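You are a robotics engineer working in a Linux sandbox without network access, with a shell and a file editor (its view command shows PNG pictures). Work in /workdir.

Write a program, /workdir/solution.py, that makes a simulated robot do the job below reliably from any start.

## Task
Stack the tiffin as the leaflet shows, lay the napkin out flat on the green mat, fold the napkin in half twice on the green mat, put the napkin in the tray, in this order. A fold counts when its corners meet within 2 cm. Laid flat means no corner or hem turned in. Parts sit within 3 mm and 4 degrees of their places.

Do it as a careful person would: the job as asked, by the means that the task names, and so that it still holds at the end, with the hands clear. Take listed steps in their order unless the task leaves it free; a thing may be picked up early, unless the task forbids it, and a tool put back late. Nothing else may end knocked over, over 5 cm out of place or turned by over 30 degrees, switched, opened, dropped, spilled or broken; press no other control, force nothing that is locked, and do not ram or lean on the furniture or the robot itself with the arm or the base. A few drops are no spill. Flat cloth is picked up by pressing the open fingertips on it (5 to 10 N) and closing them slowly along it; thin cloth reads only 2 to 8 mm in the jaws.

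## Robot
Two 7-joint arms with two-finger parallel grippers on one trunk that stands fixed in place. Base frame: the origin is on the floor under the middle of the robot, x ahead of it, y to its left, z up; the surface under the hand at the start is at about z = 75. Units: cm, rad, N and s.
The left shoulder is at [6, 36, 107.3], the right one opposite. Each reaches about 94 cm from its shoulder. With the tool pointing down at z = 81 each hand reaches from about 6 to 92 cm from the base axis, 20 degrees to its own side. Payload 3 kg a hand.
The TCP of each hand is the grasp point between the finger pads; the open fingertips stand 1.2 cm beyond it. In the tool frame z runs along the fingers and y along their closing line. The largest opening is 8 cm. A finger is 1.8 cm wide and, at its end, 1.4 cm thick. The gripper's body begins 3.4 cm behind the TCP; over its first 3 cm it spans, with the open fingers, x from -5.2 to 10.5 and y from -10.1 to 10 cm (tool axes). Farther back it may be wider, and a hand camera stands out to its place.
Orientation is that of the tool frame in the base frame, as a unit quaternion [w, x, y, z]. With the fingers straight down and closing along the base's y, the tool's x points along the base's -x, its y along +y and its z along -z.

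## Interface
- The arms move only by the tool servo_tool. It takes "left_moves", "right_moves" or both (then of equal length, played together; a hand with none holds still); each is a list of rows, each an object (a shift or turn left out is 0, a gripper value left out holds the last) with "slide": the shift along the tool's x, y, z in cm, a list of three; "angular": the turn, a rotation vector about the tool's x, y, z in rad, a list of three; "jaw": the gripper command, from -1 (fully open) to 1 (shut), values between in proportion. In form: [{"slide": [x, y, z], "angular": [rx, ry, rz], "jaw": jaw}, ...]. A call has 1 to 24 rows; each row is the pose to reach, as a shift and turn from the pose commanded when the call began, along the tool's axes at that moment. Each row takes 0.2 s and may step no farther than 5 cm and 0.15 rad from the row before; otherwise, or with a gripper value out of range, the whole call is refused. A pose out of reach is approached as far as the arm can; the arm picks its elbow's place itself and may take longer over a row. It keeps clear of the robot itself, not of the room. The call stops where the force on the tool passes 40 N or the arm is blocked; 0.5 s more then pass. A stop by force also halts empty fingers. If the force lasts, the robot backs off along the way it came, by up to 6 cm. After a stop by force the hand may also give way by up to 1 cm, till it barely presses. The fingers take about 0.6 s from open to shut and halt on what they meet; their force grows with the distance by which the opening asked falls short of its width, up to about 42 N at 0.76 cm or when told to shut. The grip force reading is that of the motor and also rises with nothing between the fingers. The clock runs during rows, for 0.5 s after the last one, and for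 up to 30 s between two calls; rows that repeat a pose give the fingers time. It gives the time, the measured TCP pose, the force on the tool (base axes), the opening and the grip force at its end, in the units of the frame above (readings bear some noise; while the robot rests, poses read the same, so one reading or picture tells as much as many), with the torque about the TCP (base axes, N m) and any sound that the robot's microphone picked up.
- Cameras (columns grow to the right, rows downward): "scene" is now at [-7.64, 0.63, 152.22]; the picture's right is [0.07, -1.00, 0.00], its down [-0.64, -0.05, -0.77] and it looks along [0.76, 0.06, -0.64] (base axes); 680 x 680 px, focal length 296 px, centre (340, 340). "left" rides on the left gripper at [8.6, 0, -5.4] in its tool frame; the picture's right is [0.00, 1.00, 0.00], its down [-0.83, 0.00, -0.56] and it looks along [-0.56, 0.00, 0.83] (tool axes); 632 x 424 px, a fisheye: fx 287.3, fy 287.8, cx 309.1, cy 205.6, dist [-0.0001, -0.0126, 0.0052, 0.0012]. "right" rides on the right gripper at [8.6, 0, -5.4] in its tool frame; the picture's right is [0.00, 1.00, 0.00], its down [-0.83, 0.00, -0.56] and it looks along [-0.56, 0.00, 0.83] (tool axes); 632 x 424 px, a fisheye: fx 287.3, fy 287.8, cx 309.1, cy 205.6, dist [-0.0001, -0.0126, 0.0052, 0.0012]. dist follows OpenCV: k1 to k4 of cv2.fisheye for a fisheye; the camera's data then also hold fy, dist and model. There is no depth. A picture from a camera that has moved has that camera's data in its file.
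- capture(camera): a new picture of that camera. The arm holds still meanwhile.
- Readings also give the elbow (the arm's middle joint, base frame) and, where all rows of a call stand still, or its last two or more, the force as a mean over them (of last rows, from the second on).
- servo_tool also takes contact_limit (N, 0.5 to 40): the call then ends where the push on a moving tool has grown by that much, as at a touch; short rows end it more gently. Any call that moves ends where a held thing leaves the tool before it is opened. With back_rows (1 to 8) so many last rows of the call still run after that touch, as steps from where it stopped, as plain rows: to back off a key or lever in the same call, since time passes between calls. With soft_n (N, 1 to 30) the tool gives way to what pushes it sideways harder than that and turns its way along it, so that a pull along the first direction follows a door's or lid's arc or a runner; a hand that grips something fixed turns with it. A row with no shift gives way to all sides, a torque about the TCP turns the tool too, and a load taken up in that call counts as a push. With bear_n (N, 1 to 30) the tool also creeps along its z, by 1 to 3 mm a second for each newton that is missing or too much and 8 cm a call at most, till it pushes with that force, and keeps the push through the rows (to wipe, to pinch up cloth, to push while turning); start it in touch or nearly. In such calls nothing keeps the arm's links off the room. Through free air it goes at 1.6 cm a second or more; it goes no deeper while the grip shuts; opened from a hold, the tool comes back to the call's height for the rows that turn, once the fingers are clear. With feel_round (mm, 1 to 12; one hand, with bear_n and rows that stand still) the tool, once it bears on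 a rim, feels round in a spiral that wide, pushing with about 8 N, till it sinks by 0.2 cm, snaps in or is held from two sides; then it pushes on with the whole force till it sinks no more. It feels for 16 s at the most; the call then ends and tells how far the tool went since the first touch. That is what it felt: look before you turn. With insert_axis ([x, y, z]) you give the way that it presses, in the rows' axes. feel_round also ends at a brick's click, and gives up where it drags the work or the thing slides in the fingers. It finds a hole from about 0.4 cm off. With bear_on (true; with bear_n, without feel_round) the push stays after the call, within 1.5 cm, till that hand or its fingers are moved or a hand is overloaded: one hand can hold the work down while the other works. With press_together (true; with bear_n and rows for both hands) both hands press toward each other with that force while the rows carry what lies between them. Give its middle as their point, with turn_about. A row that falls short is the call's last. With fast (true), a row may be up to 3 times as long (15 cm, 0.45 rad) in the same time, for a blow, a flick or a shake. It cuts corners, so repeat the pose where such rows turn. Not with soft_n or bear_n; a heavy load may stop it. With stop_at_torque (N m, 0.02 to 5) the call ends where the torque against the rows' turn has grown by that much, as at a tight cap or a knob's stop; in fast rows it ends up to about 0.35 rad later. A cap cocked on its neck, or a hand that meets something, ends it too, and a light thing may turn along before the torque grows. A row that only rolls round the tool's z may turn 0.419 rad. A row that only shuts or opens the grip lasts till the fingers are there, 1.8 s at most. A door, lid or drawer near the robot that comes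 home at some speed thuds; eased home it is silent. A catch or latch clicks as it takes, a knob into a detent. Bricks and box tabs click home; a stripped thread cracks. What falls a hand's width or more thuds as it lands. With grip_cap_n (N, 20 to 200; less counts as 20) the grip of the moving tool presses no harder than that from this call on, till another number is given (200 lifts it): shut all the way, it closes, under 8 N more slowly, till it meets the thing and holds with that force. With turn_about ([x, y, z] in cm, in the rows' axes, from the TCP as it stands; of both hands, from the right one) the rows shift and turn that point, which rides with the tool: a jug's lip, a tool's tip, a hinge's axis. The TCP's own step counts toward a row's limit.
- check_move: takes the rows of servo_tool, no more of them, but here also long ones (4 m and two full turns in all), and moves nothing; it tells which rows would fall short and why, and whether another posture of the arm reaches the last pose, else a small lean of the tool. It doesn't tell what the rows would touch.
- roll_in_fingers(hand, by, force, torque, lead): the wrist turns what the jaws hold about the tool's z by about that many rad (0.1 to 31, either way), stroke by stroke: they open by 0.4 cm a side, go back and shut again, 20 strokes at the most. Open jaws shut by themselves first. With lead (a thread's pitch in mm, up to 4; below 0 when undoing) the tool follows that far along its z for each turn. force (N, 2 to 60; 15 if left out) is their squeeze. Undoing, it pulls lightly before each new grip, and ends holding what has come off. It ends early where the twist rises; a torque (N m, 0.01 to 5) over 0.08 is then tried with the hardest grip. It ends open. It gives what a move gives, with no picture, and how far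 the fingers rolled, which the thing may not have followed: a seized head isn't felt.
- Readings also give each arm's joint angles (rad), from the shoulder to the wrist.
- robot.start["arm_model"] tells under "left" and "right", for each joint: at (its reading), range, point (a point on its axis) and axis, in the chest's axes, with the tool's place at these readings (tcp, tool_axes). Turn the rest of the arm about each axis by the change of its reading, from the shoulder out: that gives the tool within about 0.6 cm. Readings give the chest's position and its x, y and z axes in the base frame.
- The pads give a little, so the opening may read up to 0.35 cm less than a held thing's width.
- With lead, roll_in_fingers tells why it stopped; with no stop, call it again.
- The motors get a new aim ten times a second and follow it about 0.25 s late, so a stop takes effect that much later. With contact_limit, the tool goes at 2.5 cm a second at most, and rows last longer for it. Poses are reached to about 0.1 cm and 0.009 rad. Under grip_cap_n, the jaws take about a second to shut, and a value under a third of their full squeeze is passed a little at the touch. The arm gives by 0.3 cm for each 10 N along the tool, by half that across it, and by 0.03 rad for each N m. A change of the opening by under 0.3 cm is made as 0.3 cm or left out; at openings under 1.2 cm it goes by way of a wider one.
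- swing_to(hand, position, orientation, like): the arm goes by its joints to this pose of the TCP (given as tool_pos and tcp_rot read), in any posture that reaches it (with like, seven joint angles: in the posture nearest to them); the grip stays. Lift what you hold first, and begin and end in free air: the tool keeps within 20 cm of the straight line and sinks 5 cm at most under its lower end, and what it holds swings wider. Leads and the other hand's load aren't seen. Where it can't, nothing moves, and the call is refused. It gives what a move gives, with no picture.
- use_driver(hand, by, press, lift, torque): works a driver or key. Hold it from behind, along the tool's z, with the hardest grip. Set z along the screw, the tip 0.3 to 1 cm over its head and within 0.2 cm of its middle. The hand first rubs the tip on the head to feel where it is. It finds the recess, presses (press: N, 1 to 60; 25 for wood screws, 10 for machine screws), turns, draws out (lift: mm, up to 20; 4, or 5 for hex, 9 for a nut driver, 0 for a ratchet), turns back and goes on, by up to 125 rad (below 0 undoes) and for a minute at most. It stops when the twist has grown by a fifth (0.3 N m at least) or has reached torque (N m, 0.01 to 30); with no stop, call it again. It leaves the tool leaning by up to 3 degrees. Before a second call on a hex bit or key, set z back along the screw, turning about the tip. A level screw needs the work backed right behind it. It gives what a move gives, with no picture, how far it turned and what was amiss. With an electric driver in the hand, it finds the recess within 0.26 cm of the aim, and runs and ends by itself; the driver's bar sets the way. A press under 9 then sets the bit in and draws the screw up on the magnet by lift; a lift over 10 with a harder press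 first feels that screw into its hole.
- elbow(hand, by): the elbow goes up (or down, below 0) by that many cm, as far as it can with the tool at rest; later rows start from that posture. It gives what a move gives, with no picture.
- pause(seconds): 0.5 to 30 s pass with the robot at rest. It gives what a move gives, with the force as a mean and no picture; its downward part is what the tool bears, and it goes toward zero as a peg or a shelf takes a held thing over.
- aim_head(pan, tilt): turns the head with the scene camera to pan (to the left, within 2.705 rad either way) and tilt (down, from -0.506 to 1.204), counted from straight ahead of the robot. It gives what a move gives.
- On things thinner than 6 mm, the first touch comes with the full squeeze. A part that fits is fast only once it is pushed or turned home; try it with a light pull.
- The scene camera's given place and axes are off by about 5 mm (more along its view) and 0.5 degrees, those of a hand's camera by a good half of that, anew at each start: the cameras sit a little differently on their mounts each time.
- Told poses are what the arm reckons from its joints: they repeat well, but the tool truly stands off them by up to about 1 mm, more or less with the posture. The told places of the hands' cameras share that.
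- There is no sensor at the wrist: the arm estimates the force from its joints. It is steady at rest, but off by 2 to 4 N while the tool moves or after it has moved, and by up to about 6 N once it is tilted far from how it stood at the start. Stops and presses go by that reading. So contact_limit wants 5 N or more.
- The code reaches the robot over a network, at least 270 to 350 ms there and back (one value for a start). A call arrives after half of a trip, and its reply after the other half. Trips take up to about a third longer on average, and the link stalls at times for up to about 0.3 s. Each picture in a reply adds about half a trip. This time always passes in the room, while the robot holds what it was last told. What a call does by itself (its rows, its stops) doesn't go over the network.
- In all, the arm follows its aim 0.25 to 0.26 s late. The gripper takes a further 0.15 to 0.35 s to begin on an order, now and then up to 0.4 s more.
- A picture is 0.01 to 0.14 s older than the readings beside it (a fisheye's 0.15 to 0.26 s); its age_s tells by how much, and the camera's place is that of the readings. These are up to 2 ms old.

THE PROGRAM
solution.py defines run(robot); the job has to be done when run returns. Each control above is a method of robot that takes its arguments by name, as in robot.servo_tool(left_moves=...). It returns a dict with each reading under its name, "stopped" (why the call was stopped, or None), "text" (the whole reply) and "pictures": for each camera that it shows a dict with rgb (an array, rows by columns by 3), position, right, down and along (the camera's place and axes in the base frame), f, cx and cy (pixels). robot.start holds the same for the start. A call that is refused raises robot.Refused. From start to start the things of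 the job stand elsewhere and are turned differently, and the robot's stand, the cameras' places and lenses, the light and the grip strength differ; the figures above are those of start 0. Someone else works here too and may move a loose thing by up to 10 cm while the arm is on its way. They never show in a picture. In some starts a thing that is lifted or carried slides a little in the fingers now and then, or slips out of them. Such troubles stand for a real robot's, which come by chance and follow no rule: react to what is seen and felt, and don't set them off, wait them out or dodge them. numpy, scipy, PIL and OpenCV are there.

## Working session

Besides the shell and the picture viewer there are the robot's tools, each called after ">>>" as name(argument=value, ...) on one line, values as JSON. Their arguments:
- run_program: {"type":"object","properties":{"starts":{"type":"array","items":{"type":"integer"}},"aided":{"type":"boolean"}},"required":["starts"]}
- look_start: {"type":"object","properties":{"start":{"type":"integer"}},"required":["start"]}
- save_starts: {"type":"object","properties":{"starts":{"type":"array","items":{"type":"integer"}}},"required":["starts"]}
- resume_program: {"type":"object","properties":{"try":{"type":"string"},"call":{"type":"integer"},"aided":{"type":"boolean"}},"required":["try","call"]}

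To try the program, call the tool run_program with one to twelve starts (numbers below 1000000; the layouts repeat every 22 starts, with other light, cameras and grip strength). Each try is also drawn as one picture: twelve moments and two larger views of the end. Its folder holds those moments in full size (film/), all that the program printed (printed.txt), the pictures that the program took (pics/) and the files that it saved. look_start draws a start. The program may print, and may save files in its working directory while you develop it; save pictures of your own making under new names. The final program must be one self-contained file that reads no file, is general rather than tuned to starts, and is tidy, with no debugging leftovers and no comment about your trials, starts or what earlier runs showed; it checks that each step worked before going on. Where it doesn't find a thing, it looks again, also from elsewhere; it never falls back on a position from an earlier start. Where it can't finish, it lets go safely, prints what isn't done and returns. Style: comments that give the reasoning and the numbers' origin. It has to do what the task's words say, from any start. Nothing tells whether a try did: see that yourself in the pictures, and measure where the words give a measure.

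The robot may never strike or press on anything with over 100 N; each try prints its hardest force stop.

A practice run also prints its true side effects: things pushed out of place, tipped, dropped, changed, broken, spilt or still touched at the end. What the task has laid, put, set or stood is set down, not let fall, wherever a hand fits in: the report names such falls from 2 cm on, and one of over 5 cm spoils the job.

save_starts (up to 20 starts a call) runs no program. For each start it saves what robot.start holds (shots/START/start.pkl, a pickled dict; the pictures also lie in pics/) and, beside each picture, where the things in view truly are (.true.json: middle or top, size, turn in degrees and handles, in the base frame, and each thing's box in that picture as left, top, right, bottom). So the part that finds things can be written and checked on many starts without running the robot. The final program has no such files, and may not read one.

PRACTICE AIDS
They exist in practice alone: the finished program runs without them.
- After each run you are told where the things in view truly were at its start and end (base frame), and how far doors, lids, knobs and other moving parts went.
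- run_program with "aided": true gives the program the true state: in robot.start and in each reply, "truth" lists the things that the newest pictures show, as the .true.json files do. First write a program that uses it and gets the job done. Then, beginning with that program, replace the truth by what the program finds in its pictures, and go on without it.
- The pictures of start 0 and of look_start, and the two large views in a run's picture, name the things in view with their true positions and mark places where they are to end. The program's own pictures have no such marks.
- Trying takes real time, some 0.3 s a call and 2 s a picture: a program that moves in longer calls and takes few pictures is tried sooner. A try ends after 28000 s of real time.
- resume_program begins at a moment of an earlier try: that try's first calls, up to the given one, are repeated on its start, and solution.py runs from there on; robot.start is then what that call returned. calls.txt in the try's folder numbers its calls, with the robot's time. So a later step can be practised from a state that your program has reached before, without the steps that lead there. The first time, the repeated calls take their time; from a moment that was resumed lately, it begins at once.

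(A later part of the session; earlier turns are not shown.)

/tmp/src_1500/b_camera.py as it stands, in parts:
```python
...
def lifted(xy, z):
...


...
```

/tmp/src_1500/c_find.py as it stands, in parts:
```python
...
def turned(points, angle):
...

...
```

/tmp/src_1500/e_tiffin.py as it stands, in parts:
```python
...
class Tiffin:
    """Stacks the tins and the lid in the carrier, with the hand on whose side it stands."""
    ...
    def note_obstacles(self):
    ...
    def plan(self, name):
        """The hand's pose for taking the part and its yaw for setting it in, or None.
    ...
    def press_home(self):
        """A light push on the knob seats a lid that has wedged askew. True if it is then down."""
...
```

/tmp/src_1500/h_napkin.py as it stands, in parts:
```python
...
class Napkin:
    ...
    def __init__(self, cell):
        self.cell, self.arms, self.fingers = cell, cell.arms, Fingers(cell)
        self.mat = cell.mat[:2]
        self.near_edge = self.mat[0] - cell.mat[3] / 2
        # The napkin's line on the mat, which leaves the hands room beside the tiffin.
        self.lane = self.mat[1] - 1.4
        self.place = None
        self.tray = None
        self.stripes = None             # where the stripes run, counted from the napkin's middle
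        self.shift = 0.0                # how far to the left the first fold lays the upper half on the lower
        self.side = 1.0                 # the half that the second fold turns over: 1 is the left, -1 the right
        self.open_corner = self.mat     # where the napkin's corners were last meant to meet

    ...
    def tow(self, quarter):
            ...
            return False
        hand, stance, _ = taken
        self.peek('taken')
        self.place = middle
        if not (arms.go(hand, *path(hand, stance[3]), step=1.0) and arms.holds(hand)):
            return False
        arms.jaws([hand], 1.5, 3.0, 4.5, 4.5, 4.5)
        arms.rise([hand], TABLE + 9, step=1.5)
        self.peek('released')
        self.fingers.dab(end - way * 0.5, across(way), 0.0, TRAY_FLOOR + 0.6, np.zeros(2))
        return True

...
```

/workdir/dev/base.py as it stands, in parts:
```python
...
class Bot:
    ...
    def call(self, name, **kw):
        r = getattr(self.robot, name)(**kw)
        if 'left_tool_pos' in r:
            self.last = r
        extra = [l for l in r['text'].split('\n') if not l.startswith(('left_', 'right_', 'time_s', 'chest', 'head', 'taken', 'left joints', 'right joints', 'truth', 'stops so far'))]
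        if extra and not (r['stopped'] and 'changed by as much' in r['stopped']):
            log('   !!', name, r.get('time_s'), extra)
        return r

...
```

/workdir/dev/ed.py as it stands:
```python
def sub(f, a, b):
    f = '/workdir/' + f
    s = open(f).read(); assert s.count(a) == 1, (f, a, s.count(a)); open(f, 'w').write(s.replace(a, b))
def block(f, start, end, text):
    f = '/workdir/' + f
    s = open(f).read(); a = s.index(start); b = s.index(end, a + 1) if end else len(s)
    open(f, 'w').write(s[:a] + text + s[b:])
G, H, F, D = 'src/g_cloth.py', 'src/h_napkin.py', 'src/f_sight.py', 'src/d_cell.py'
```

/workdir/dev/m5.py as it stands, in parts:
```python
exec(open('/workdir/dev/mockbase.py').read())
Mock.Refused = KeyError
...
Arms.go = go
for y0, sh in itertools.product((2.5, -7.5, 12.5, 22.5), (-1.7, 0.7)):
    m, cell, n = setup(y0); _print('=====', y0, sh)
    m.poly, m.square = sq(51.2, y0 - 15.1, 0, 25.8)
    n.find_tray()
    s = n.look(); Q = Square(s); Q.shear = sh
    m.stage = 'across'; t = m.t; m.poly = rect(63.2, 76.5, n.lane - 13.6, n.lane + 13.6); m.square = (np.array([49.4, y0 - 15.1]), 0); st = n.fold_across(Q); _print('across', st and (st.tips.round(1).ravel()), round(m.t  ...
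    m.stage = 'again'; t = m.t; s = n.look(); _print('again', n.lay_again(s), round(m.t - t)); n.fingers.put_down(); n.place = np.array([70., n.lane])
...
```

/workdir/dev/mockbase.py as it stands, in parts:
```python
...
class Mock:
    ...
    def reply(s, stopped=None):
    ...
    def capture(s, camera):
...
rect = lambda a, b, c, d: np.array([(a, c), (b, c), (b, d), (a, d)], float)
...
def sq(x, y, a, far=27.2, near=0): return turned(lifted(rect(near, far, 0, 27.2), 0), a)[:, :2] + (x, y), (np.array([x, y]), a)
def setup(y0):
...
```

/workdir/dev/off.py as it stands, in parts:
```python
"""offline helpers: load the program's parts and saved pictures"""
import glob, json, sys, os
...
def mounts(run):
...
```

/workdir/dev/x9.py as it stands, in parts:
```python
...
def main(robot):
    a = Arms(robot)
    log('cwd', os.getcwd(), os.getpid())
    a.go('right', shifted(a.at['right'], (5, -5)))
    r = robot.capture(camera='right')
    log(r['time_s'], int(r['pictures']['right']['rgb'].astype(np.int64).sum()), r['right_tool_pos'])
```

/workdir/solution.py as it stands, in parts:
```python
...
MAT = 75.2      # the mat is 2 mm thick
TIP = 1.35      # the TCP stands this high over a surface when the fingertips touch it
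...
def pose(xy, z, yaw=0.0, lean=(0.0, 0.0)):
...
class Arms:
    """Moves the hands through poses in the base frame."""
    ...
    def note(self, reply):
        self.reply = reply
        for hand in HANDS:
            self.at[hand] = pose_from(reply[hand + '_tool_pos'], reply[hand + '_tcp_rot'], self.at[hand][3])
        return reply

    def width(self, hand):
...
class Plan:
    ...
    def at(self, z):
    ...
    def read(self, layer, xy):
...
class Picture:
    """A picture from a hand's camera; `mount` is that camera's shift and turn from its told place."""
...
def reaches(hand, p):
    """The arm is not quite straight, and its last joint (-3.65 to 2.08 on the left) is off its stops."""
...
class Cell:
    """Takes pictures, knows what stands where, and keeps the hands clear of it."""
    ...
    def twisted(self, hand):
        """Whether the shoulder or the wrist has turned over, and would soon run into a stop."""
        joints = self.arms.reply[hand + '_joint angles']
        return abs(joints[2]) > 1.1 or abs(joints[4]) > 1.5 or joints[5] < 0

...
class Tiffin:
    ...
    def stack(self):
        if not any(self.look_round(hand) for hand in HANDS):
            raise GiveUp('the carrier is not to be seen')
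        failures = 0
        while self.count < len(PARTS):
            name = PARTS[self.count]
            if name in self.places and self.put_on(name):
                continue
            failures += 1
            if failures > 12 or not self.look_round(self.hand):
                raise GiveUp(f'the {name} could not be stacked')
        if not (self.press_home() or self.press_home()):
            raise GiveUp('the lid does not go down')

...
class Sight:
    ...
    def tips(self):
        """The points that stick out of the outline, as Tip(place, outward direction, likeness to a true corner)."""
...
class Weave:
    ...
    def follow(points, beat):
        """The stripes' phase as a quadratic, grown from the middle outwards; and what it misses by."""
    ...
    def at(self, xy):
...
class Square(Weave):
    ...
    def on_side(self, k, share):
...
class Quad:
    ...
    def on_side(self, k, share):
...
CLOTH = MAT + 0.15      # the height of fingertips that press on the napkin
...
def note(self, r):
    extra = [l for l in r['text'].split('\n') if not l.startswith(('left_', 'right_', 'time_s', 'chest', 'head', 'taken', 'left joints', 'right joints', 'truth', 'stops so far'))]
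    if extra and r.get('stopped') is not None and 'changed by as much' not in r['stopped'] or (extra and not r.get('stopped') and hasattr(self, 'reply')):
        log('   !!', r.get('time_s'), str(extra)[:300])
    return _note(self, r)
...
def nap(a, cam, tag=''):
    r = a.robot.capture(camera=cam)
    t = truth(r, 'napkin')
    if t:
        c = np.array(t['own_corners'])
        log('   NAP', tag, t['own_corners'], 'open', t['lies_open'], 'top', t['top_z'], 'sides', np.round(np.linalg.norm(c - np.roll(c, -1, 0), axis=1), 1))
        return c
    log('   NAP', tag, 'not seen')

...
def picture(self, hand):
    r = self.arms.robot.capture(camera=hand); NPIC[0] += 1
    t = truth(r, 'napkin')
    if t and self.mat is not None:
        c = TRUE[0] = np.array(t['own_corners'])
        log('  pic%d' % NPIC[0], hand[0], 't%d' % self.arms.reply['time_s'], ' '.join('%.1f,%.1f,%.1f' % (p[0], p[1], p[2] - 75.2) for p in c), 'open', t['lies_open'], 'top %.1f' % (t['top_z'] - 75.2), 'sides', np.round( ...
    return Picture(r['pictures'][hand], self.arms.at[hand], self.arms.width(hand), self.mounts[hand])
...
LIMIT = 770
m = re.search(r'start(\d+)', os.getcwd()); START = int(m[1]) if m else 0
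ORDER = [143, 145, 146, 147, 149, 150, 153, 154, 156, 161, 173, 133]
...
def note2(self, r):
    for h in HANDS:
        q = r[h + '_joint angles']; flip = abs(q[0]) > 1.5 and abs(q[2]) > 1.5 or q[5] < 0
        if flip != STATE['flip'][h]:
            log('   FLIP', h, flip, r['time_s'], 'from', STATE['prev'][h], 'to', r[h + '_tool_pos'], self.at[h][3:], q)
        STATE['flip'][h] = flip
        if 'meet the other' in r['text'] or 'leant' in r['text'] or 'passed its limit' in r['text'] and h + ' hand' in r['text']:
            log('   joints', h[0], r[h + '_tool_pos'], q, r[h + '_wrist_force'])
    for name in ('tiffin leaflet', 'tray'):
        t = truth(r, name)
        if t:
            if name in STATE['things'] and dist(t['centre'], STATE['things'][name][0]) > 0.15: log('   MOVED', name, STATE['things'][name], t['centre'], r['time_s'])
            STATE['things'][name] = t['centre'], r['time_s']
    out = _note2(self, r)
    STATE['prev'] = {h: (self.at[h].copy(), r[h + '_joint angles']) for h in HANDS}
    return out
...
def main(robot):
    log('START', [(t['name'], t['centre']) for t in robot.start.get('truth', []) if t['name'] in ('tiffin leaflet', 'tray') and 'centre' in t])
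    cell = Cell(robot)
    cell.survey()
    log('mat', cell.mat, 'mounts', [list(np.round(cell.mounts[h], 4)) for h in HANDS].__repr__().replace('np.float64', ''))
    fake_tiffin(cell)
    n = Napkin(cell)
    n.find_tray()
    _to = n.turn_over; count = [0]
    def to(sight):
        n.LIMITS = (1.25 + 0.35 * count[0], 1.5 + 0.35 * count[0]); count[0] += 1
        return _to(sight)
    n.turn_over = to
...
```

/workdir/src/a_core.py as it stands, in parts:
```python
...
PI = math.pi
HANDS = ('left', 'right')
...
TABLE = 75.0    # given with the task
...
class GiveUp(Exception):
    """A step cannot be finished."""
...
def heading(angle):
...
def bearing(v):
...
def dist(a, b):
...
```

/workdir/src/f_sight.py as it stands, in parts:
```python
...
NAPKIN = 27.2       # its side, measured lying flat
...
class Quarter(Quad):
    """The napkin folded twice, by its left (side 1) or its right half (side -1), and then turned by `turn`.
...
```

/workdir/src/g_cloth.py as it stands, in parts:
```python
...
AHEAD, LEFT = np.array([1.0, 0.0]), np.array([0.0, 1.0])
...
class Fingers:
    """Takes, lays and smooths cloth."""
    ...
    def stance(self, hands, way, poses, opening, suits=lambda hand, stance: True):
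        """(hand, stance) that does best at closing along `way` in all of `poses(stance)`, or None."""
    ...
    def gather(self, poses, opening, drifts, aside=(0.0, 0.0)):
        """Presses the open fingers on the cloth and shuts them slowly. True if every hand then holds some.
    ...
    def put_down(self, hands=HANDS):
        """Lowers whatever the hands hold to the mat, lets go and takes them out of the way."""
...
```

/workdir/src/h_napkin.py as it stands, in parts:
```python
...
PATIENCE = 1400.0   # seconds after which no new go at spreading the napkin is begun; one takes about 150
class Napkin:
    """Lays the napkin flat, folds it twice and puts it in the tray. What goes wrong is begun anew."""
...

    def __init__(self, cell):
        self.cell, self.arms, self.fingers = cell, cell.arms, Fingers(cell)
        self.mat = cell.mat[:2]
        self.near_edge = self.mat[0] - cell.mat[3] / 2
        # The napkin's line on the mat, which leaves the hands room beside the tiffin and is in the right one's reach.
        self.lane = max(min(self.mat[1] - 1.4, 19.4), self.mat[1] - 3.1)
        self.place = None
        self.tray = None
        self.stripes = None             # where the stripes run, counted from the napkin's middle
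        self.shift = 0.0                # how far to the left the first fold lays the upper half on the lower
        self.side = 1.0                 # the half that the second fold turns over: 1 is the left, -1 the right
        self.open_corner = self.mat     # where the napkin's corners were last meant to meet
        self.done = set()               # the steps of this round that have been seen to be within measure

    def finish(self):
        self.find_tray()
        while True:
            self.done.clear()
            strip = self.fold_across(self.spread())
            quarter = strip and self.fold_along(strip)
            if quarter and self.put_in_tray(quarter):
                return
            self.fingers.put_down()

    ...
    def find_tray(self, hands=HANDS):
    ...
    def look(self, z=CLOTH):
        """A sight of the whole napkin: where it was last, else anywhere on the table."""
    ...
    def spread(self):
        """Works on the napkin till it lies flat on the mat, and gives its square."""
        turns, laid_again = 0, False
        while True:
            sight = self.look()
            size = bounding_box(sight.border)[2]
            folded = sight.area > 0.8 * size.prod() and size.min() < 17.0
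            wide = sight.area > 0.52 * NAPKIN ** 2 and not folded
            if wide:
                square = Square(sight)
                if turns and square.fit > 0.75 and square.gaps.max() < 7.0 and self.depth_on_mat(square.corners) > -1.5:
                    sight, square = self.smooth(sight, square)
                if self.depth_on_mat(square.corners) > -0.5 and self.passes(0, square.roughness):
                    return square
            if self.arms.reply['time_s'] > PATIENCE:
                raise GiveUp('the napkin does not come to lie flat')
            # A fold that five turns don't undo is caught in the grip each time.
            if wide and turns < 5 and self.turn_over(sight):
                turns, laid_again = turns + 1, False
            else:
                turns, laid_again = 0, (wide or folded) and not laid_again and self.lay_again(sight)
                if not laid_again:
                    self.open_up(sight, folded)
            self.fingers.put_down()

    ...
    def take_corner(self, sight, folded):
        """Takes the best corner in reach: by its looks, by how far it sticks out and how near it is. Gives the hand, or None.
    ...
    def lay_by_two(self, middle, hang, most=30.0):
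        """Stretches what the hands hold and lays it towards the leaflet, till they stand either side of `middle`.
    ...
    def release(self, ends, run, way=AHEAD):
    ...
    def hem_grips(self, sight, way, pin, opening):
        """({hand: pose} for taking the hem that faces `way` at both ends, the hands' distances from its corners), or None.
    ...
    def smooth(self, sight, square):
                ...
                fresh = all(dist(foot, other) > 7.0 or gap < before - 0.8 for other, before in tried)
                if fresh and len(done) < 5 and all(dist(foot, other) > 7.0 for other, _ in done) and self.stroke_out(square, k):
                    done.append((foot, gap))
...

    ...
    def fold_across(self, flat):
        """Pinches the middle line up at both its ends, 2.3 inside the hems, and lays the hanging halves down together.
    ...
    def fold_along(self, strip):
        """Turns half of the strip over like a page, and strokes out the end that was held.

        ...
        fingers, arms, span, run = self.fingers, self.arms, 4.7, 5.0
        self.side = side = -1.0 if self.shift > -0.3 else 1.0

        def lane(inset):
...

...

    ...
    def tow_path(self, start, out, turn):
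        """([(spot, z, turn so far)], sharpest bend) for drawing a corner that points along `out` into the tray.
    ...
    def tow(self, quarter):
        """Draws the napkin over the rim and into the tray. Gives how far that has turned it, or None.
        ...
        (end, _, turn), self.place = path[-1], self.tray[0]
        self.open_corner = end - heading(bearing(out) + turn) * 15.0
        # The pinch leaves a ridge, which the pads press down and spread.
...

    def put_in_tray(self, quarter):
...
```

```bash
cd /workdir; cat > /tmp/e3.py <<'E'
import sys; sys.path.insert(0,'/workdir/dev')
from ed import *
block(H,"        grips = self.hem_grips(sight, AHEAD","        return grips is not None",'''        grips = self.hem_grips(sight, AHEAD, lambda edge, out: edge - out * 6.5, 5.0)
        if grips and self.fingers.gather(grips[0], 5.0, {hand: np.zeros(2) for hand in HANDS}):
            self.release(self.lay_by_two(self.mat + (6.0, -3.0), NAPKIN - 6.0, NAPKIN + 0.2 - sum(grips[1])), 4.3)
''')
block(H,"    def tow_path(","    def tow(",'''    def tow_paths(self, start, out):
        """Ways of drawing a corner that points along `out` into the tray, best first: [(spot, z, turn so far), ...] each.

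        Drawn cloth follows like a trailer with its axle 10 behind the fingers. So that point goes along a gentle
        curve and, for crossing the rim squarely, a straight end; the fingers run ahead of it on the tangent.
        The napkin's middle is 5.5 behind them, and at a height of 4.8 the corner clears the rim.
        """
        first, shares, plans = start - out * 10.0, np.linspace(0, 1, 15), []
        # Turned by up to 0.3 against the tray's walls, the napkin still has 1.5 to spare on each side.
        for quarters, aside, *paces in itertools.product(range(4), (0.0, 0.3, -0.3), *[(20, 30, 42, 56)] * 2):
            way = heading(self.tray[1] + PI / 4 + quarters * PI / 2 + aside)
            last = self.tray[0] - way * 10.5
            curve = interpolate.CubicHermiteSpline([0, 1], [first, last], [out * paces[0], way * paces[1]])
            axles = np.r_[curve(shares), last + np.outer((2, 4, 6), way)]
            bearings = np.unwrap([bearing(v) for v in (*curve(shares, 1), way, way, way)])
            bend = (np.abs(np.diff(bearings)) / np.linalg.norm(np.diff(axles, axis=0), axis=1)).max()
            spots = axles + [heading(angle) * 10.0 for angle in bearings]
            path = [(spot, TABLE + min(1.0 + 0.7 * dist(spot, start), 4.8, 1.5 + 0.6 * dist(spot, spots[-1])), angle - bearings[0])
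                    for spot, angle in zip(spots[1:], bearings[1:])]
            plans.append((bend + 0.05 * abs(aside) + 0.01 * np.abs(np.diff(bearings)).sum(), path))
        return [path for _, path in sorted(plans, key=lambda plan: plan[0])]

''')
block(H,"        # Turned by up to 0.3 against the tray's walls, it still","            hand, stance = self.fingers.stance(HANDS, way, grip",'''        for path in self.tow_paths(start, out)[:15]:
''')
E
python3 /tmp/e3.py; sed -i 's/np.array(\[49.4, y0 - 15.1\])/np.array([49.4, n.lane - 13.7])/; s/sq(51.2, y0 - 15.1/sq(51.2, n.lane - 13.7/; s/itertools.product((2.5, -7.5, 12.5, 22.5)/itertools.product((2.5, 22.5)/' dev/m5.py; time timeout 500 python3 dev/m5.py 2>&1 | cut -c1-170 | uniq -c
```

```text
      1 ===== 2.5 -1.7
      1 across [ 76.5 -12.5  76.5  14.5] 94
      1 again True 47
      1 along 1.0 None 112
      1      path right minx 46 yaw -0.60..2.08 end [ 59.2 -34.8  77.7] lean 0.00 hitch angle 44 len 49
      1 tow -16 162 45
      1      path right minx 45 yaw -0.56..1.87 end [ 54.  -36.9  77.7] lean 0.00 hitch angle 39 len 47
      1 tow -28 150 46
      1      path right minx 49 yaw -0.58..1.82 end [ 56.1 -37.9  77.7] lean 0.00 hitch angle 44 len 45
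      1 tow -31 147 45
      1      path right minx 42 yaw -0.54..2.46 end [ 62.5 -34.4  77.7] lean 0.00 hitch angle 49 len 56
      1 tow 23 184 47
      1      path right minx 46 yaw -0.56..2.46 end [ 65.6 -32.5  77.7] lean 0.00 hitch angle 50 len 52
      1 tow 6 184 47
      1 ===== 2.5 0.7
      1 across [ 76.5 -12.5  76.5  14.5] 94
      1 again True 47
      1 along -1.0 <__main__.Quarter object at 0x7fe47aeb8c30> 115
      1      path right minx 52 yaw 0.74..1.78 end [ 57.6 -35.4  77.7] lean 0.00 hitch angle 29 len 42
      1 tow -16 58 48
      1      path right minx 51 yaw 0.76..1.57 end [ 52.4 -37.1  77.7] lean 0.00 hitch angle 21 len 42
      1 tow -28 46 44
      1      path right minx 54 yaw 0.76..1.52 end [ 54.5 -38.1  77.7] lean 0.00 hitch angle 14 len 43
      1 tow -31 43 45
      1      path right minx 58 yaw 0.83..1.49 end [ 57.7 -36.4  77.7] lean 0.00 hitch angle 15 len 38
      1 tow 23 41 44
      1      path right minx 59 yaw 0.90..1.19 end [ 59.3 -34.1  77.7] lean 0.00 hitch angle 33 len 37
      1 tow 6 24 44
      1 ===== 22.5 -1.7
      1 across [76.5  5.8 76.5 32.8] 99
      1 again True 43
      1 along 1.0 None 106
     15       no stance tow-16
      1 tow -16 None 0
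     15       no stance tow-28
      1 tow -28 None 0
     15       no stance tow-31
      1 tow -31 None 0
     15       no stance tow23
      1 tow 23 None 0
     15       no stance tow6
      1 tow 6 None 0
      1     ('across', 'right', 'stretch') (71.42, array([72.35,  7.75, 81.86,  1.57, -0.2 ,  0.28]))
      1 ===== 22.5 0.7
      1 across [76.5  5.8 76.5 32.8] 99
      1 again True 43
      1 along -1.0 <__main__.Quarter object at 0x7fe47af36030> 107
      1      path left minx 51 yaw -2.41..-1.36 end [ 57.6 -15.4  77.7] lean 0.00 hitch angle 31 len 41
      1 tow -16 58 46
      1      path left minx 50 yaw -2.40..-1.57 end [ 52.4 -17.1  77.7] lean 0.00 hitch angle 23 len 42
      1 tow -28 46 44
      1      path left minx 54 yaw -2.35..-1.63 end [ 54.5 -18.1  77.7] lean 0.00 hitch angle 16 len 40
      1 tow -31 43 44
      1      path left minx 58 yaw -2.30..-1.65 end [ 57.7 -16.4  77.7] lean 0.00 hitch angle 14 len 36
      1 tow 23 41 44
      1      path left minx 59 yaw -2.25..-1.95 end [ 59.3 -14.1  77.7] lean 0.00 hitch angle 33 len 35
      1 tow 6 24 44
      1     ('across', 'right', 'stretch') (71.42, array([72.35,  7.75, 81.86,  1.57, -0.2 ,  0.28]))
real	0m13.361s
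user	0m15.659s
sys	0m0.391s
```

```bash
cd /workdir; cat > /tmp/e4.py <<'E'
import sys; sys.path.insert(0,'/workdir/dev')
from ed import *
sub(H,'''        # The napkin's line on the mat, which leaves the hands room beside the tiffin and is in the right one's reach.
        self.lane = max(min(self.mat[1] - 1.4, 19.4), self.mat[1] - 3.1)
''','''        # The napkin's line on the mat, which leaves the hands room beside the tiffin.
        self.lane = self.mat[1] - 1.4
''')
sub(H,'''        self.side = side = -1.0 if self.shift > -0.3 else 1.0
''','''        # Folded from the left, it has to be drawn round in an arc, which only the right wrist can follow.
        in_reach = reaches('right', pose(strip.on_side(0, 0.5) + (2.0, -1.0), MAT + TIP, -PI / 4))
        self.side = side = 1.0 if self.shift < -0.3 and in_reach else -1.0
''')
sub(H,"The napkin's middle is 5.5 behind them, and","They end 6.2 past the tray's middle, which brings the tail off the rim;\n        ")
sub(H,"\n         at a height of 4.8 the corner clears the rim.","\n        at a height of 4.8 the corner clears that.")
sub(H,"last = self.tray[0] - way * 10.5","last = self.tray[0] - way * 9.8")
sub(H,"end - heading(bearing(out) + turn) * 15.0","end - heading(bearing(out) + turn) * 14.7")
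E
python3 /tmp/e4.py; cat > dev/xa.py <<'E'


# ======== dev only: logging wrappers round the final program
np.set_printoptions(suppress=True, linewidth=200)
import os, re, traceback
m_ = re.search(r'start(\d+)', os.getcwd()); START = int(m_[1]) if m_ else 0
def _r(x):
    if isinstance(x, (np.ndarray, np.floating, float)): return np.round(x, 2)
    if isinstance(x, dict): return {k: _r(v) for k, v in x.items()}
    if isinstance(x, (tuple, list)): return '(' + ' '.join(str(_r(v)) for v in x) + ')'
    return x
def log(*a):
    with open('log.txt', 'a') as f:
        f.write(' '.join(str(_r(x)) for x in a).replace('array', '') + '\n')
def truth(r, name, key='centre'):
    for t in r.get('truth', []) or []:
        if t['name'] == name and key in t:
            return t
def safe(f):
    def g(*a, **k):
        try: return f(*a, **k)
        except Exception: log('   logfail', traceback.format_exc()[-200:].replace('\n', ' '))
    return g
NPIC = [0]; NOW = [0.0]; CLOTH_ON = [False]
@safe
def log_pic(r, hand):
    t = truth(r, 'napkin')
    if not CLOTH_ON[0]:
        log('  tpic%d' % NPIC[0], hand[0], 't%d' % NOW[0], [(t['name'], np.round(t.get('centre', t.get('top')), 2)) for t in r.get('truth', []) or [] if ('tin' in t['name'] or 'lid' in t['name'] or 'carrier' in t['name']) and ('centre' in t or 'top' in t)])
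    elif t:
        c = np.array(t['own_corners'])
        log('  pic%d' % NPIC[0], hand[0], 't%d' % NOW[0], ' '.join('%.1f,%.1f,%.1f' % (p[0], p[1], p[2] - 75.2) for p in c), 'open', t['lies_open'], 'top %.1f' % (t['top_z'] - 75.2), 'sides', np.round(np.linalg.norm(c - np.roll(c, -1, 0), axis=1), 1), 'max %.1f' % np.linalg.norm(c[:, None] - c, axis=-1).max())
def picture(self, hand):
    r = self.arms.robot.capture(camera=hand); NPIC[0] += 1
    log_pic(r, hand)
    return Picture(r['pictures'][hand], self.arms.at[hand], self.arms.width(hand), self.mounts[hand])
Cell.picture = picture
def peek(self, tag):
    log('   @', tag)
    self.cell.picture(min(HANDS, key=lambda h: self.arms.at[h][2] + 0.1 * abs(self.arms.at[h][1])))
STATE = {'flip': {h: False for h in HANDS}, 'things': {}}
@safe
def log_reply(self, r):
    NOW[0] = r['time_s']
    extra = [l for l in r['text'].split('\n') if not l.startswith(('left_', 'right_', 'time_s', 'chest', 'head', 'taken', 'left joints', 'right joints', 'truth', 'stops so far'))]
    if extra and r.get('stopped') is not None and 'changed by as much' not in r['stopped'] or (extra and not r.get('stopped') and hasattr(self, 'reply')):
        log('   !!', r.get('time_s'), str(extra)[:300], r['left_tool_pos'], r['right_tool_pos'])
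    for h in HANDS:
        q = r[h + '_joint angles']; flip = abs(q[0]) > 1.5 and abs(q[2]) > 1.5 or q[5] < 0
        if flip != STATE['flip'][h]: log('   FLIP', h, flip, r['time_s'], r[h + '_tool_pos'], q)
        STATE['flip'][h] = flip
    for t in r.get('truth', []) or []:
        name = t['name']
        if 'centre' in t and (name in ('tiffin leaflet', 'tray') or CLOTH_ON[0] and name != 'napkin'):
            if name in STATE['things'] and dist(t['centre'], STATE['things'][name][0]) > 0.15: log('   MOVED', name, STATE['things'][name], t['centre'], r['time_s'])
            STATE['things'][name] = t['centre'], r['time_s']
_note = Arms.note
def note(self, r):
    log_reply(self, r)
    return _note(self, r)
Arms.note = note
_call = Arms.call
def call(self, control, goals, **arguments):
    def logged(**k):
        try: return control(**k)
        except self.robot.Refused as e:
            log('   REFUSED', NOW[0], str(e)[:200]); raise
    if 'like' in arguments: log('   SWING', arguments['hand'], self.reply[arguments['hand'] + '_joint angles'])
    return _call(self, logged, goals, **arguments)
Arms.call = call
def wrap(cls, name, before=None, after=None):
    f = getattr(cls, name)
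    def g(self, *a, **k):
        if before: safe(before)(self, *a)
        r = f(self, *a, **k)
        if after: safe(after)(self, r, *a)
        return r
    setattr(cls, name, g)
for n_ in ('open_up', 'turn_over', 'lay_again', 'fold_across', 'fold_along', 'put_in_tray'):
    wrap(Napkin, n_, lambda self, *a, n=n_: log('>', n, 't%d' % NOW[0]), lambda self, r, *a, n=n_: r is False and log('   <', n, r))
for n_ in ('gather', 'lay', 'hang_up', 'stroke'):
    wrap(Fingers, n_, None, lambda self, r, *a, n=n_: (n != 'stroke' or not r) and log('   .', n, r, [round(self.arms.width(h), 2) for h in HANDS]))
wrap(Fingers, 'drag', lambda self, spot, shift, *a: log('drag', shift))
wrap(Square, '__init__', None, lambda s, r, sight: log('square', sight.area, s.fit, s.excess, s.gaps.reshape(4, -1).max(1), s.gaps[::14], s.gaps.sum(), 'rough', s.roughness, 'shear', s.shear))
wrap(Strip, '__init__', None, lambda s, r, *a: log('strip', s.corners.ravel(), s.lengths, s.gaps, s.excess, 'S', s.fit, s.overhang, s.tips.ravel()))
wrap(Quarter, '__init__', None, lambda s, r, sight, stripes, side, *a: log('quarter', s.corners.ravel(), s.lengths, s.gaps, s.excess, 'S', s.fit, 'side', side, s.tip - s.open_corner))
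wrap(Napkin, 'true_up', lambda self, hidden: log('hidden', np.ravel(hidden), 'shift', self.shift), lambda self, r, *a: log('spread', r[1]))
wrap(Napkin, 'stroke_out', None, lambda self, r, sq, k: log('   stroke', k, sq.gaps[k], r))
wrap(Napkin, 'iron', lambda self, c, out, z: z > CLOTH + 0.2 and peek(self, 'preiron'), lambda self, r, *a: peek(self, 'ironed'))
TOWING = [False]
wrap(Napkin, 'tow', lambda self, *a: TOWING.__setitem__(0, True), lambda self, r, *a: (TOWING.__setitem__(0, False), log('   tow turn', r, 'tray', self.tray)))
wrap(Fingers, 'gather', None, lambda self, r, *a: TOWING[0] and peek(self, 'taken'))
wrap(Fingers, 'open_on', lambda self, *a: TOWING[0] and peek(self, 'released'))
wrap(Tiffin, 'put_on', None, lambda self, r, name: log('> put_on', name, r, 't%d' % NOW[0], self.axis))
wrap(Tiffin, 'look_round', None, lambda self, r, hand: log('> look_round', hand, r, self.axis, self.bail, self.count, self.places))
wrap(Tiffin, 'set_in', None, lambda self, r, put, *a: log('   set_in', r, 'high', self.arms.at[self.hand][2] - put[2]))
wrap(Tiffin, 'press_home', None, lambda self, r: (log('> press_home', r, 't%d' % NOW[0]), self.cell.picture(self.hand)))
wrap(Napkin, 'finish', lambda self: (CLOTH_ON.__setitem__(0, True), log('mat', self.cell.mat, 'mounts', [list(np.round(self.cell.mounts[h], 4)) for h in HANDS].__repr__().replace('np.float64', ''))))
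_passes = Napkin.passes
def passes(self, step, *faults):
    r = _passes(self, step, *faults)
    if step or r: log('PASS' if max(faults) < 1 else 'LENIENT' if r else 'REJECT', step, np.array(faults), 't%d' % NOW[0])
    if step == 2: return r or max(faults) < 2.2
    if step == 3: return r and NOW[0] > PATIENCE - 200
    return r
Napkin.passes = passes
_run = run
def run(robot):
    try: _run(robot)
    except Exception: log('CRASH', traceback.format_exc()[-1200:])
    log('END', NOW[0])
print = log
E
cat > dev/mka.sh <<'E'
#!/bin/bash
cd /workdir; cat src/*.py $(for x in "$@"; do echo dev/$x.py; done) > solution.py; python3 -c "import ast;ast.parse(open('solution.py').read())"; python3 -m pyflakes solution.py 2>/dev/null | head
E
chmod +x dev/mka.sh; dev/mka.sh xa; sed -n '/into the tray$/,$p' src/h_napkin.py; grep -n "mounts\|^def shot" -A0 dev/off.py; sed -n '/^def shot/,/^def zoom/p' dev/off.py
```

```text
    # ------------------------------------------------------------ into the tray

    def tow_paths(self, start, out):
        """Ways of drawing a corner that points along `out` into the tray, best first: [(spot, z, turn so far), ...] each.

        Drawn cloth follows like a trailer with its axle 10 behind the fingers. So that point goes along a gentle
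        curve and, for crossing the rim squarely, a straight end; the fingers run ahead of it on the tangent.
        They end 6.2 past the tray's middle, which brings the tail off the rim;
        at a height of 4.8 the corner clears that.
        """
        first, shares, plans = start - out * 10.0, np.linspace(0, 1, 15), []
        # Turned by up to 0.3 against the tray's walls, the napkin still has 1.5 to spare on each side.
        for quarters, aside, *paces in itertools.product(range(4), (0.0, 0.3, -0.3), *[(20, 30, 42, 56)] * 2):
            way = heading(self.tray[1] + PI / 4 + quarters * PI / 2 + aside)
            last = self.tray[0] - way * 9.8
            curve = interpolate.CubicHermiteSpline([0, 1], [first, last], [out * paces[0], way * paces[1]])
            axles = np.r_[curve(shares), last + np.outer((2, 4, 6), way)]
            bearings = np.unwrap([bearing(v) for v in (*curve(shares, 1), way, way, way)])
            bend = (np.abs(np.diff(bearings)) / np.linalg.norm(np.diff(axles, axis=0), axis=1)).max()
            spots = axles + [heading(angle) * 10.0 for angle in bearings]
            path = [(spot, TABLE + min(1.0 + 0.7 * dist(spot, start), 4.8, 1.5 + 0.6 * dist(spot, spots[-1])), angle - bearings[0])
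                    for spot, angle in zip(spots[1:], bearings[1:])]
            plans.append((bend + 0.05 * abs(aside) + 0.01 * np.abs(np.diff(bearings)).sum(), path))
        return [path for _, path in sorted(plans, key=lambda plan: plan[0])]

    def tow(self, quarter):
        """Draws the napkin over the rim and into the tray. Gives how far that has turned it, or None.

        Lifted right off, or drawn by any corner but the one where both folds meet, its layers would slide apart.
        The pads stand on the mat either side of that corner, as only so they catch the lowest layer too.
        """
        arms, opening, out = self.arms, 8.0, unit(quarter.folded_corner - quarter.centre)
        way = across(out)
        for depth in (2.1, 1.8, 1.5):
            sides = [edge_in_lane(quarter.border, quarter.folded_corner - out * depth, way * sign, 1.0) for sign in (1, -1)]
            if dist(*sides) < opening - 1.8:
                break
        start = np.mean(sides, 0)

        def grip(stance):
            return [by_pad(stance, start - way * opening / 2, MAT, way, opening)]

        def poses(hand, stance):
            return [by_pad(leaning(hand, stance[3] + turned_by, lambda stance: [by_pad(stance, spot, z, way)]), spot, z, way)
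                    for spot, z, turned_by in path]

        for path in self.tow_paths(start, out)[:15]:
            hand, stance = self.fingers.stance(HANDS, way, grip, opening, lambda hand, stance: all(
                reaches(hand, p) and self.cell.clearance(p, 0.0) > 0.3 for p in poses(hand, stance))) or (None, None)
            if hand:
                break
        if not (hand and self.fingers.gather({hand: grip(stance)[0]}, opening, {hand: np.zeros(2)})
                and arms.go(hand, *poses(hand, stance), step=1.0) and arms.holds(hand)):
            return None
        arms.jaws([hand], 1.5, 3.0, 4.5, 4.5, 4.5)
        arms.rise([hand], TABLE + 6.5, step=1.5)
        (end, _, turn), self.place = path[-1], self.tray[0]
        self.open_corner = end - heading(bearing(out) + turn) * 14.7
        # The pinch leaves a ridge, which the pads press down and spread.
        ridge = by_pad(poses(hand, stance)[-1], end - heading(bearing(out) + turn) * 1.0, TRAY_FLOOR + 0.6, way)
        self.fingers.open_on(lambda width: {hand: ridge}, 0.0, 4.5)
        return turn

    def put_in_tray(self, quarter):
        self.find_tray()
        turn = self.tow(quarter)
        if turn is None:
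            return False
        self.find_tray()
        laid = Quarter(self.look(TRAY_FLOOR + 0.8), self.stripes, self.side, turn)
        reach = np.abs(turned(lifted(laid.border - self.tray[0], 0.0), -self.tray[1])[:, :2]).max()
        # What is left of the ridge bends the stripes and the sides, so these measures are wider than on the mat.
        return self.passes(3, (reach - 9.0) / 1.2, dist(laid.tip, laid.open_corner) / 1.7, (laid.lengths.max() - 13.0) / 1.6,
                           (13.0 - laid.lengths.min()) / 2.8, laid.gaps.max() / 1.6, (1 - laid.fit) / 0.35)
74:def mounts(run):
--
76:    m = re.search(r'mounts (\[.*\])', l)
--
78:def shot(run, n):
--
80:    f = pics(run)[n - 1]; return load(f, mount=mounts(run)['left' if 'left' in f else 'right']), naps(run).get(f)
def shot(run, n):
    """picture n (as in the log) with its true corners"""
    f = pics(run)[n - 1]; return load(f, mount=mounts(run)['left' if 'left' in f else 'right']), naps(run).get(f)
def zoom(P, C, c, half, px, label='', z=MAT + .15):
```

```bash
cd /workdir; python3 - <<'E'
s=open('dev/xa.py').read()
s=s.replace("_run = run\n",'''_stack = Tiffin.stack
def stack(self):
    try: _stack(self)
    except Exception:
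        log('TIFFIN FAILED', traceback.format_exc()[-700:])
        Fingers(self.cell).put_down()
        if self.axis is None: self.axis, self.bail = self.cell.mat[:2] + (-8.5, 24.5), 0.0
        self.count = 4; self.note_obstacles()
Tiffin.stack = stack
_put_on = Tiffin.put_on
def put_on(self, name):
    if NOW[0] > 650: raise GiveUp('tiffin time')
    return _put_on(self, name)
Tiffin.put_on = put_on
_finish = Napkin.finish
def finish(self):
    for _ in range(4):
        try: return _finish(self)
        except GiveUp as e:
            if NOW[0] > PATIENCE: raise
            log('GIVEUP', e)
        except Exception: log('CRASH', traceback.format_exc()[-1200:])
        self.fingers.put_down()
Napkin.finish = finish
_run = run
''')
open('dev/xa.py','w').write(s)
E
dev/mka.sh xa; mkdir -p /tmp/mk && cd /tmp/mk && rm -f log.txt && cat > /tmp/mk/t.py <<'E'
exec(open('/workdir/dev/mockbase.py').read())
Mock.Refused = KeyError
exec(open('/workdir/dev/xa.py').read())
for sh in (-1.7, 0.7):
    m, cell, n = setup(2.5); CLOTH_ON[0] = True
    _fa, _fl, _tow = Napkin.fold_across, Napkin.fold_along, Napkin.tow
    m.poly, m.square = sq(51.2, n.lane - 13.7, 0, 27.2)
    n.find_tray(); Q = n.spread(); Q.shear = sh
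    m.poly = rect(63.2, 76.5, n.lane - 13.6, n.lane + 13.6); m.square = (np.array([49.4, n.lane - 13.7]), 0); st = n.fold_across(Q)
    m.poly = rect(63.2, 76.5, n.lane - 13.6, n.lane - 0.5) if sh < 0 else rect(63.2, 76.5, n.lane + 0.5, n.lane + 13.6); q = n.fold_along(st)
    q = q or Quarter(n.look(), n.stripes, n.side)
    _ft = n.find_tray; k = [0]
    def ft():
        k[0] += 1
        if k[0] == 2: m.poly = turned(lifted(rect(-6.5, 6.5, -6.5, 6.5), 0), -0.1)[:, :2] + n.tray[0]
        _ft()
    n.find_tray = ft
    _print(n.put_in_tray(q)); n.fingers.put_down()
    s = n.look(); _print(n.take_corner(s, True)); n.fingers.put_down()
    s = n.look(); s.tips = lambda: []; _print(n.take_corner(s, True)); n.fingers.put_down()
    PATIENCE = m.t + 300
    m.poly = rect(63.2, 76.5, n.lane - 13.6, n.lane + 13.6)
    try: n.spread()
    except GiveUp as e: _print('giveup', e)
    PATIENCE = 1400
    t = Tiffin(cell); t.hand = 'left'; t.axis = cell.mat[:2] + (-8.5, 24.5); _print(t.press_home())
    for k, v in m.worst.items(): _print('   ', k, v)
E
timeout 300 python3 t.py; cut -c1-200 log.txt | head -70; grep -c logfail log.txt
```

```text
False
right
right
giveup the napkin does not come to lie flat
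False
    ('start', 'left', 'clear') (np.float64(-0.23), array([75.55, 12.  , 78.2 ,  1.1 , -0.05, -0.11]))
False
right
right
giveup the napkin does not come to lie flat
False
    ('start', 'left', 'clear') (np.float64(-0.23), array([75.55, 12.  , 78.2 ,  1.1 , -0.05, -0.11]))
   !! 3.0 [''] [ 56.  66. 102.] [ 58. -30. 105.]
   !! 4.8 [''] [ 56.  66. 102.] [ 58.63 -30.39  99.72]
   !! 7.6 [''] [ 56.  66. 102.] [66.84  2.55 99.94]
square 732.91 1.0 0.17 [0.23 0.17 0.24 0.23] [0.11 0.08 0.08 0.19] 5.6 rough 0.17 shear -0.01
PASS 0 [0.17] t7
> fold_across t7
   !! 12.4 [''] [64.8  12.33 81.55] [ 64.8  -10.29  81.55]
   !! 14.0 [''] [64.8  12.33 77.75] [ 64.8  -10.29  77.75]
   !! 16.2 [''] [64.8  12.33 76.32] [ 64.8  -10.29  76.32]
   !! 17.6 [''] [64.8  12.33 76.32] [ 64.8  -10.29  76.32]
   !! 20.4 [''] [64.8  12.33 76.32] [ 64.8  -10.29  76.32]
   . gather True (0.2 0.2)
   !! 24.4 [''] [80.15 12.41 90.4 ] [ 80.15 -10.21  90.4 ]
   !! 28.2 [''] [66.24 12.41 77.64] [ 66.24 -10.21  77.64]
   . lay True (0.2 0.2)
   !! 30.4 [''] [63.62 12.41 78.23] [ 63.62 -10.21  78.23]
   !! 32.2 [''] [63.62 12.41 76.73] [ 63.62 -10.21  76.73]
   !! 33.6 [''] [63.62 12.41 76.73] [ 63.62 -10.21  76.73]
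   !! 35.8 [''] [65.62 12.41 83.43] [ 65.62 -10.21  83.43]
   !! 40.4 [''] [ 56.  66. 102.] [ 65.62 -10.21  83.43]
   !! 46.0 [''] [ 56.  66. 102.] [65.15 -5.7  81.65]
   !! 47.8 [''] [ 56.  66. 102.] [64.35 -5.7  77.15]
   !! 49.6 [''] [ 56.  66. 102.] [64.35 -5.7  76.37]
   !! 51.0 [''] [ 56.  66. 102.] [64.35 -5.7  76.37]
   !! 53.0 [''] [ 56.  66. 102.] [64.35 -5.7  81.25]
   !! 55.2 [''] [ 56.  66. 102.] [65.15  7.9  81.65]
   !! 57.0 [''] [ 56.  66. 102.] [64.35  7.9  77.15]
   !! 58.8 [''] [ 56.  66. 102.] [64.35  7.9  76.37]
   !! 60.2 [''] [ 56.  66. 102.] [64.35  7.9  76.37]
   !! 62.2 [''] [ 56.  66. 102.] [64.35  7.9  81.25]
   !! 63.6 [''] [ 56.  66. 102.] [64.35  7.9  84.  ]
   !! 65.8 [''] [ 56.  66. 102.] [ 69.57   0.9  100.38]
strip [ 63.22  14.48  63.22 -12.4   76.35 -12.4   76.35  14.48] [26.88 13.12 26.88 13.12] [0.12 0.12 0.   0.12] 0.12 S 1.0 -0.08 [ 76.47 -12.49  76.48  14.48]
PASS 1 [0.1  0.13 0.08 0.11 0.  ] t65
   !! 69.2 [''] [ 56.  66. 102.] [70.08 -6.1  81.65]
   !! 70.8 [''] [ 56.  66. 102.] [70.08 -6.1  77.85]
   !! 73.0 [''] [ 56.  66. 102.] [70.08 -6.1  76.42]
   !! 74.4 [''] [ 56.  66. 102.] [70.08 -6.1  76.42]
   !! 78.6 [''] [ 56.  66. 102.] [72.91 -8.93 76.53]
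   !! 80.4 [''] [ 56.  66. 102.] [72.91 -8.93 80.95]
   @ ironed
   !! 85.0 [''] [ 56.  66. 102.] [ 56. -66. 102.]
   !! 90.0 [''] [70.09  8.09 81.65] [ 56. -66. 102.]
   !! 91.6 [''] [70.09  8.09 77.85] [ 56. -66. 102.]
   !! 93.8 [''] [70.09  8.09 76.42] [ 56. -66. 102.]
   !! 95.2 [''] [70.09  8.09 76.42] [ 56. -66. 102.]
   !! 99.4 [''] [72.92 10.92 76.53] [ 56. -66. 102.]
   !! 101.2 [''] [72.92 10.92 80.95] [ 56. -66. 102.]
   @ ironed
> fold_along t101
   !! 102.6 [''] [72.92 10.92 84.  ] [ 56. -66. 102.]
   !! 106.6 [''] [70.55 12.62 81.45] [ 56. -66. 102.]
   !! 108.2 [''] [70.55 12.62 77.65] [ 56. -66. 102.]
   !! 110.4 [''] [70.55 12.62 76.22] [ 56. -66. 102.]
   !! 111.8 [''] [70.55 12.62 76.22] [ 56. -66. 102.]
   !! 116.0 [''] [70.55  9.82 76.22] [ 56. -66. 102.]
   . gather True (0.2 8.0)
   !! 120.4 [''] [70.55 -6.41 78.34] [ 56. -66. 102.]
   !! 123.6 [''] [ 70.55 -13.5   78.8 ] [ 56. -66. 102.]
   !! 125.4 [''] [ 70.55 -13.5   77.3 ] [ 56. -66. 102.]
   !! 126.8 [''] [ 70.55 -13.5   77.3 ] [ 56. -66. 102.]
   !! 129.0 [''] [ 70.55 -11.5   84.  ] [ 56. -66. 102.]
   !! 131.0 [''] [73.87 -4.07 82.07] [ 56. -66. 102.]
   !! 132.6 [''] [73.87 -4.07 78.27] [ 56. -66. 102.]
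   !! 134.8 [''] [73.87 -4.07 76.27] [ 56. -66. 102.]
   !! 136.2 [''] [73.87 -4.07 76.27] [ 56. -66. 102.]
   !! 140.4 [''] [73.86 -8.06 76.38] [ 56. -66. 102.]
   !! 142.4 [''] [73.86 -8.06 81.37] [ 56. -66. 102.]
   !! 144.2 [''] [66.35 -4.07 81.95] [ 56. -66. 102.]
   !! 145.8 [''] [66.35 -4.07 78.15] [ 56. -66. 102.]
0
```

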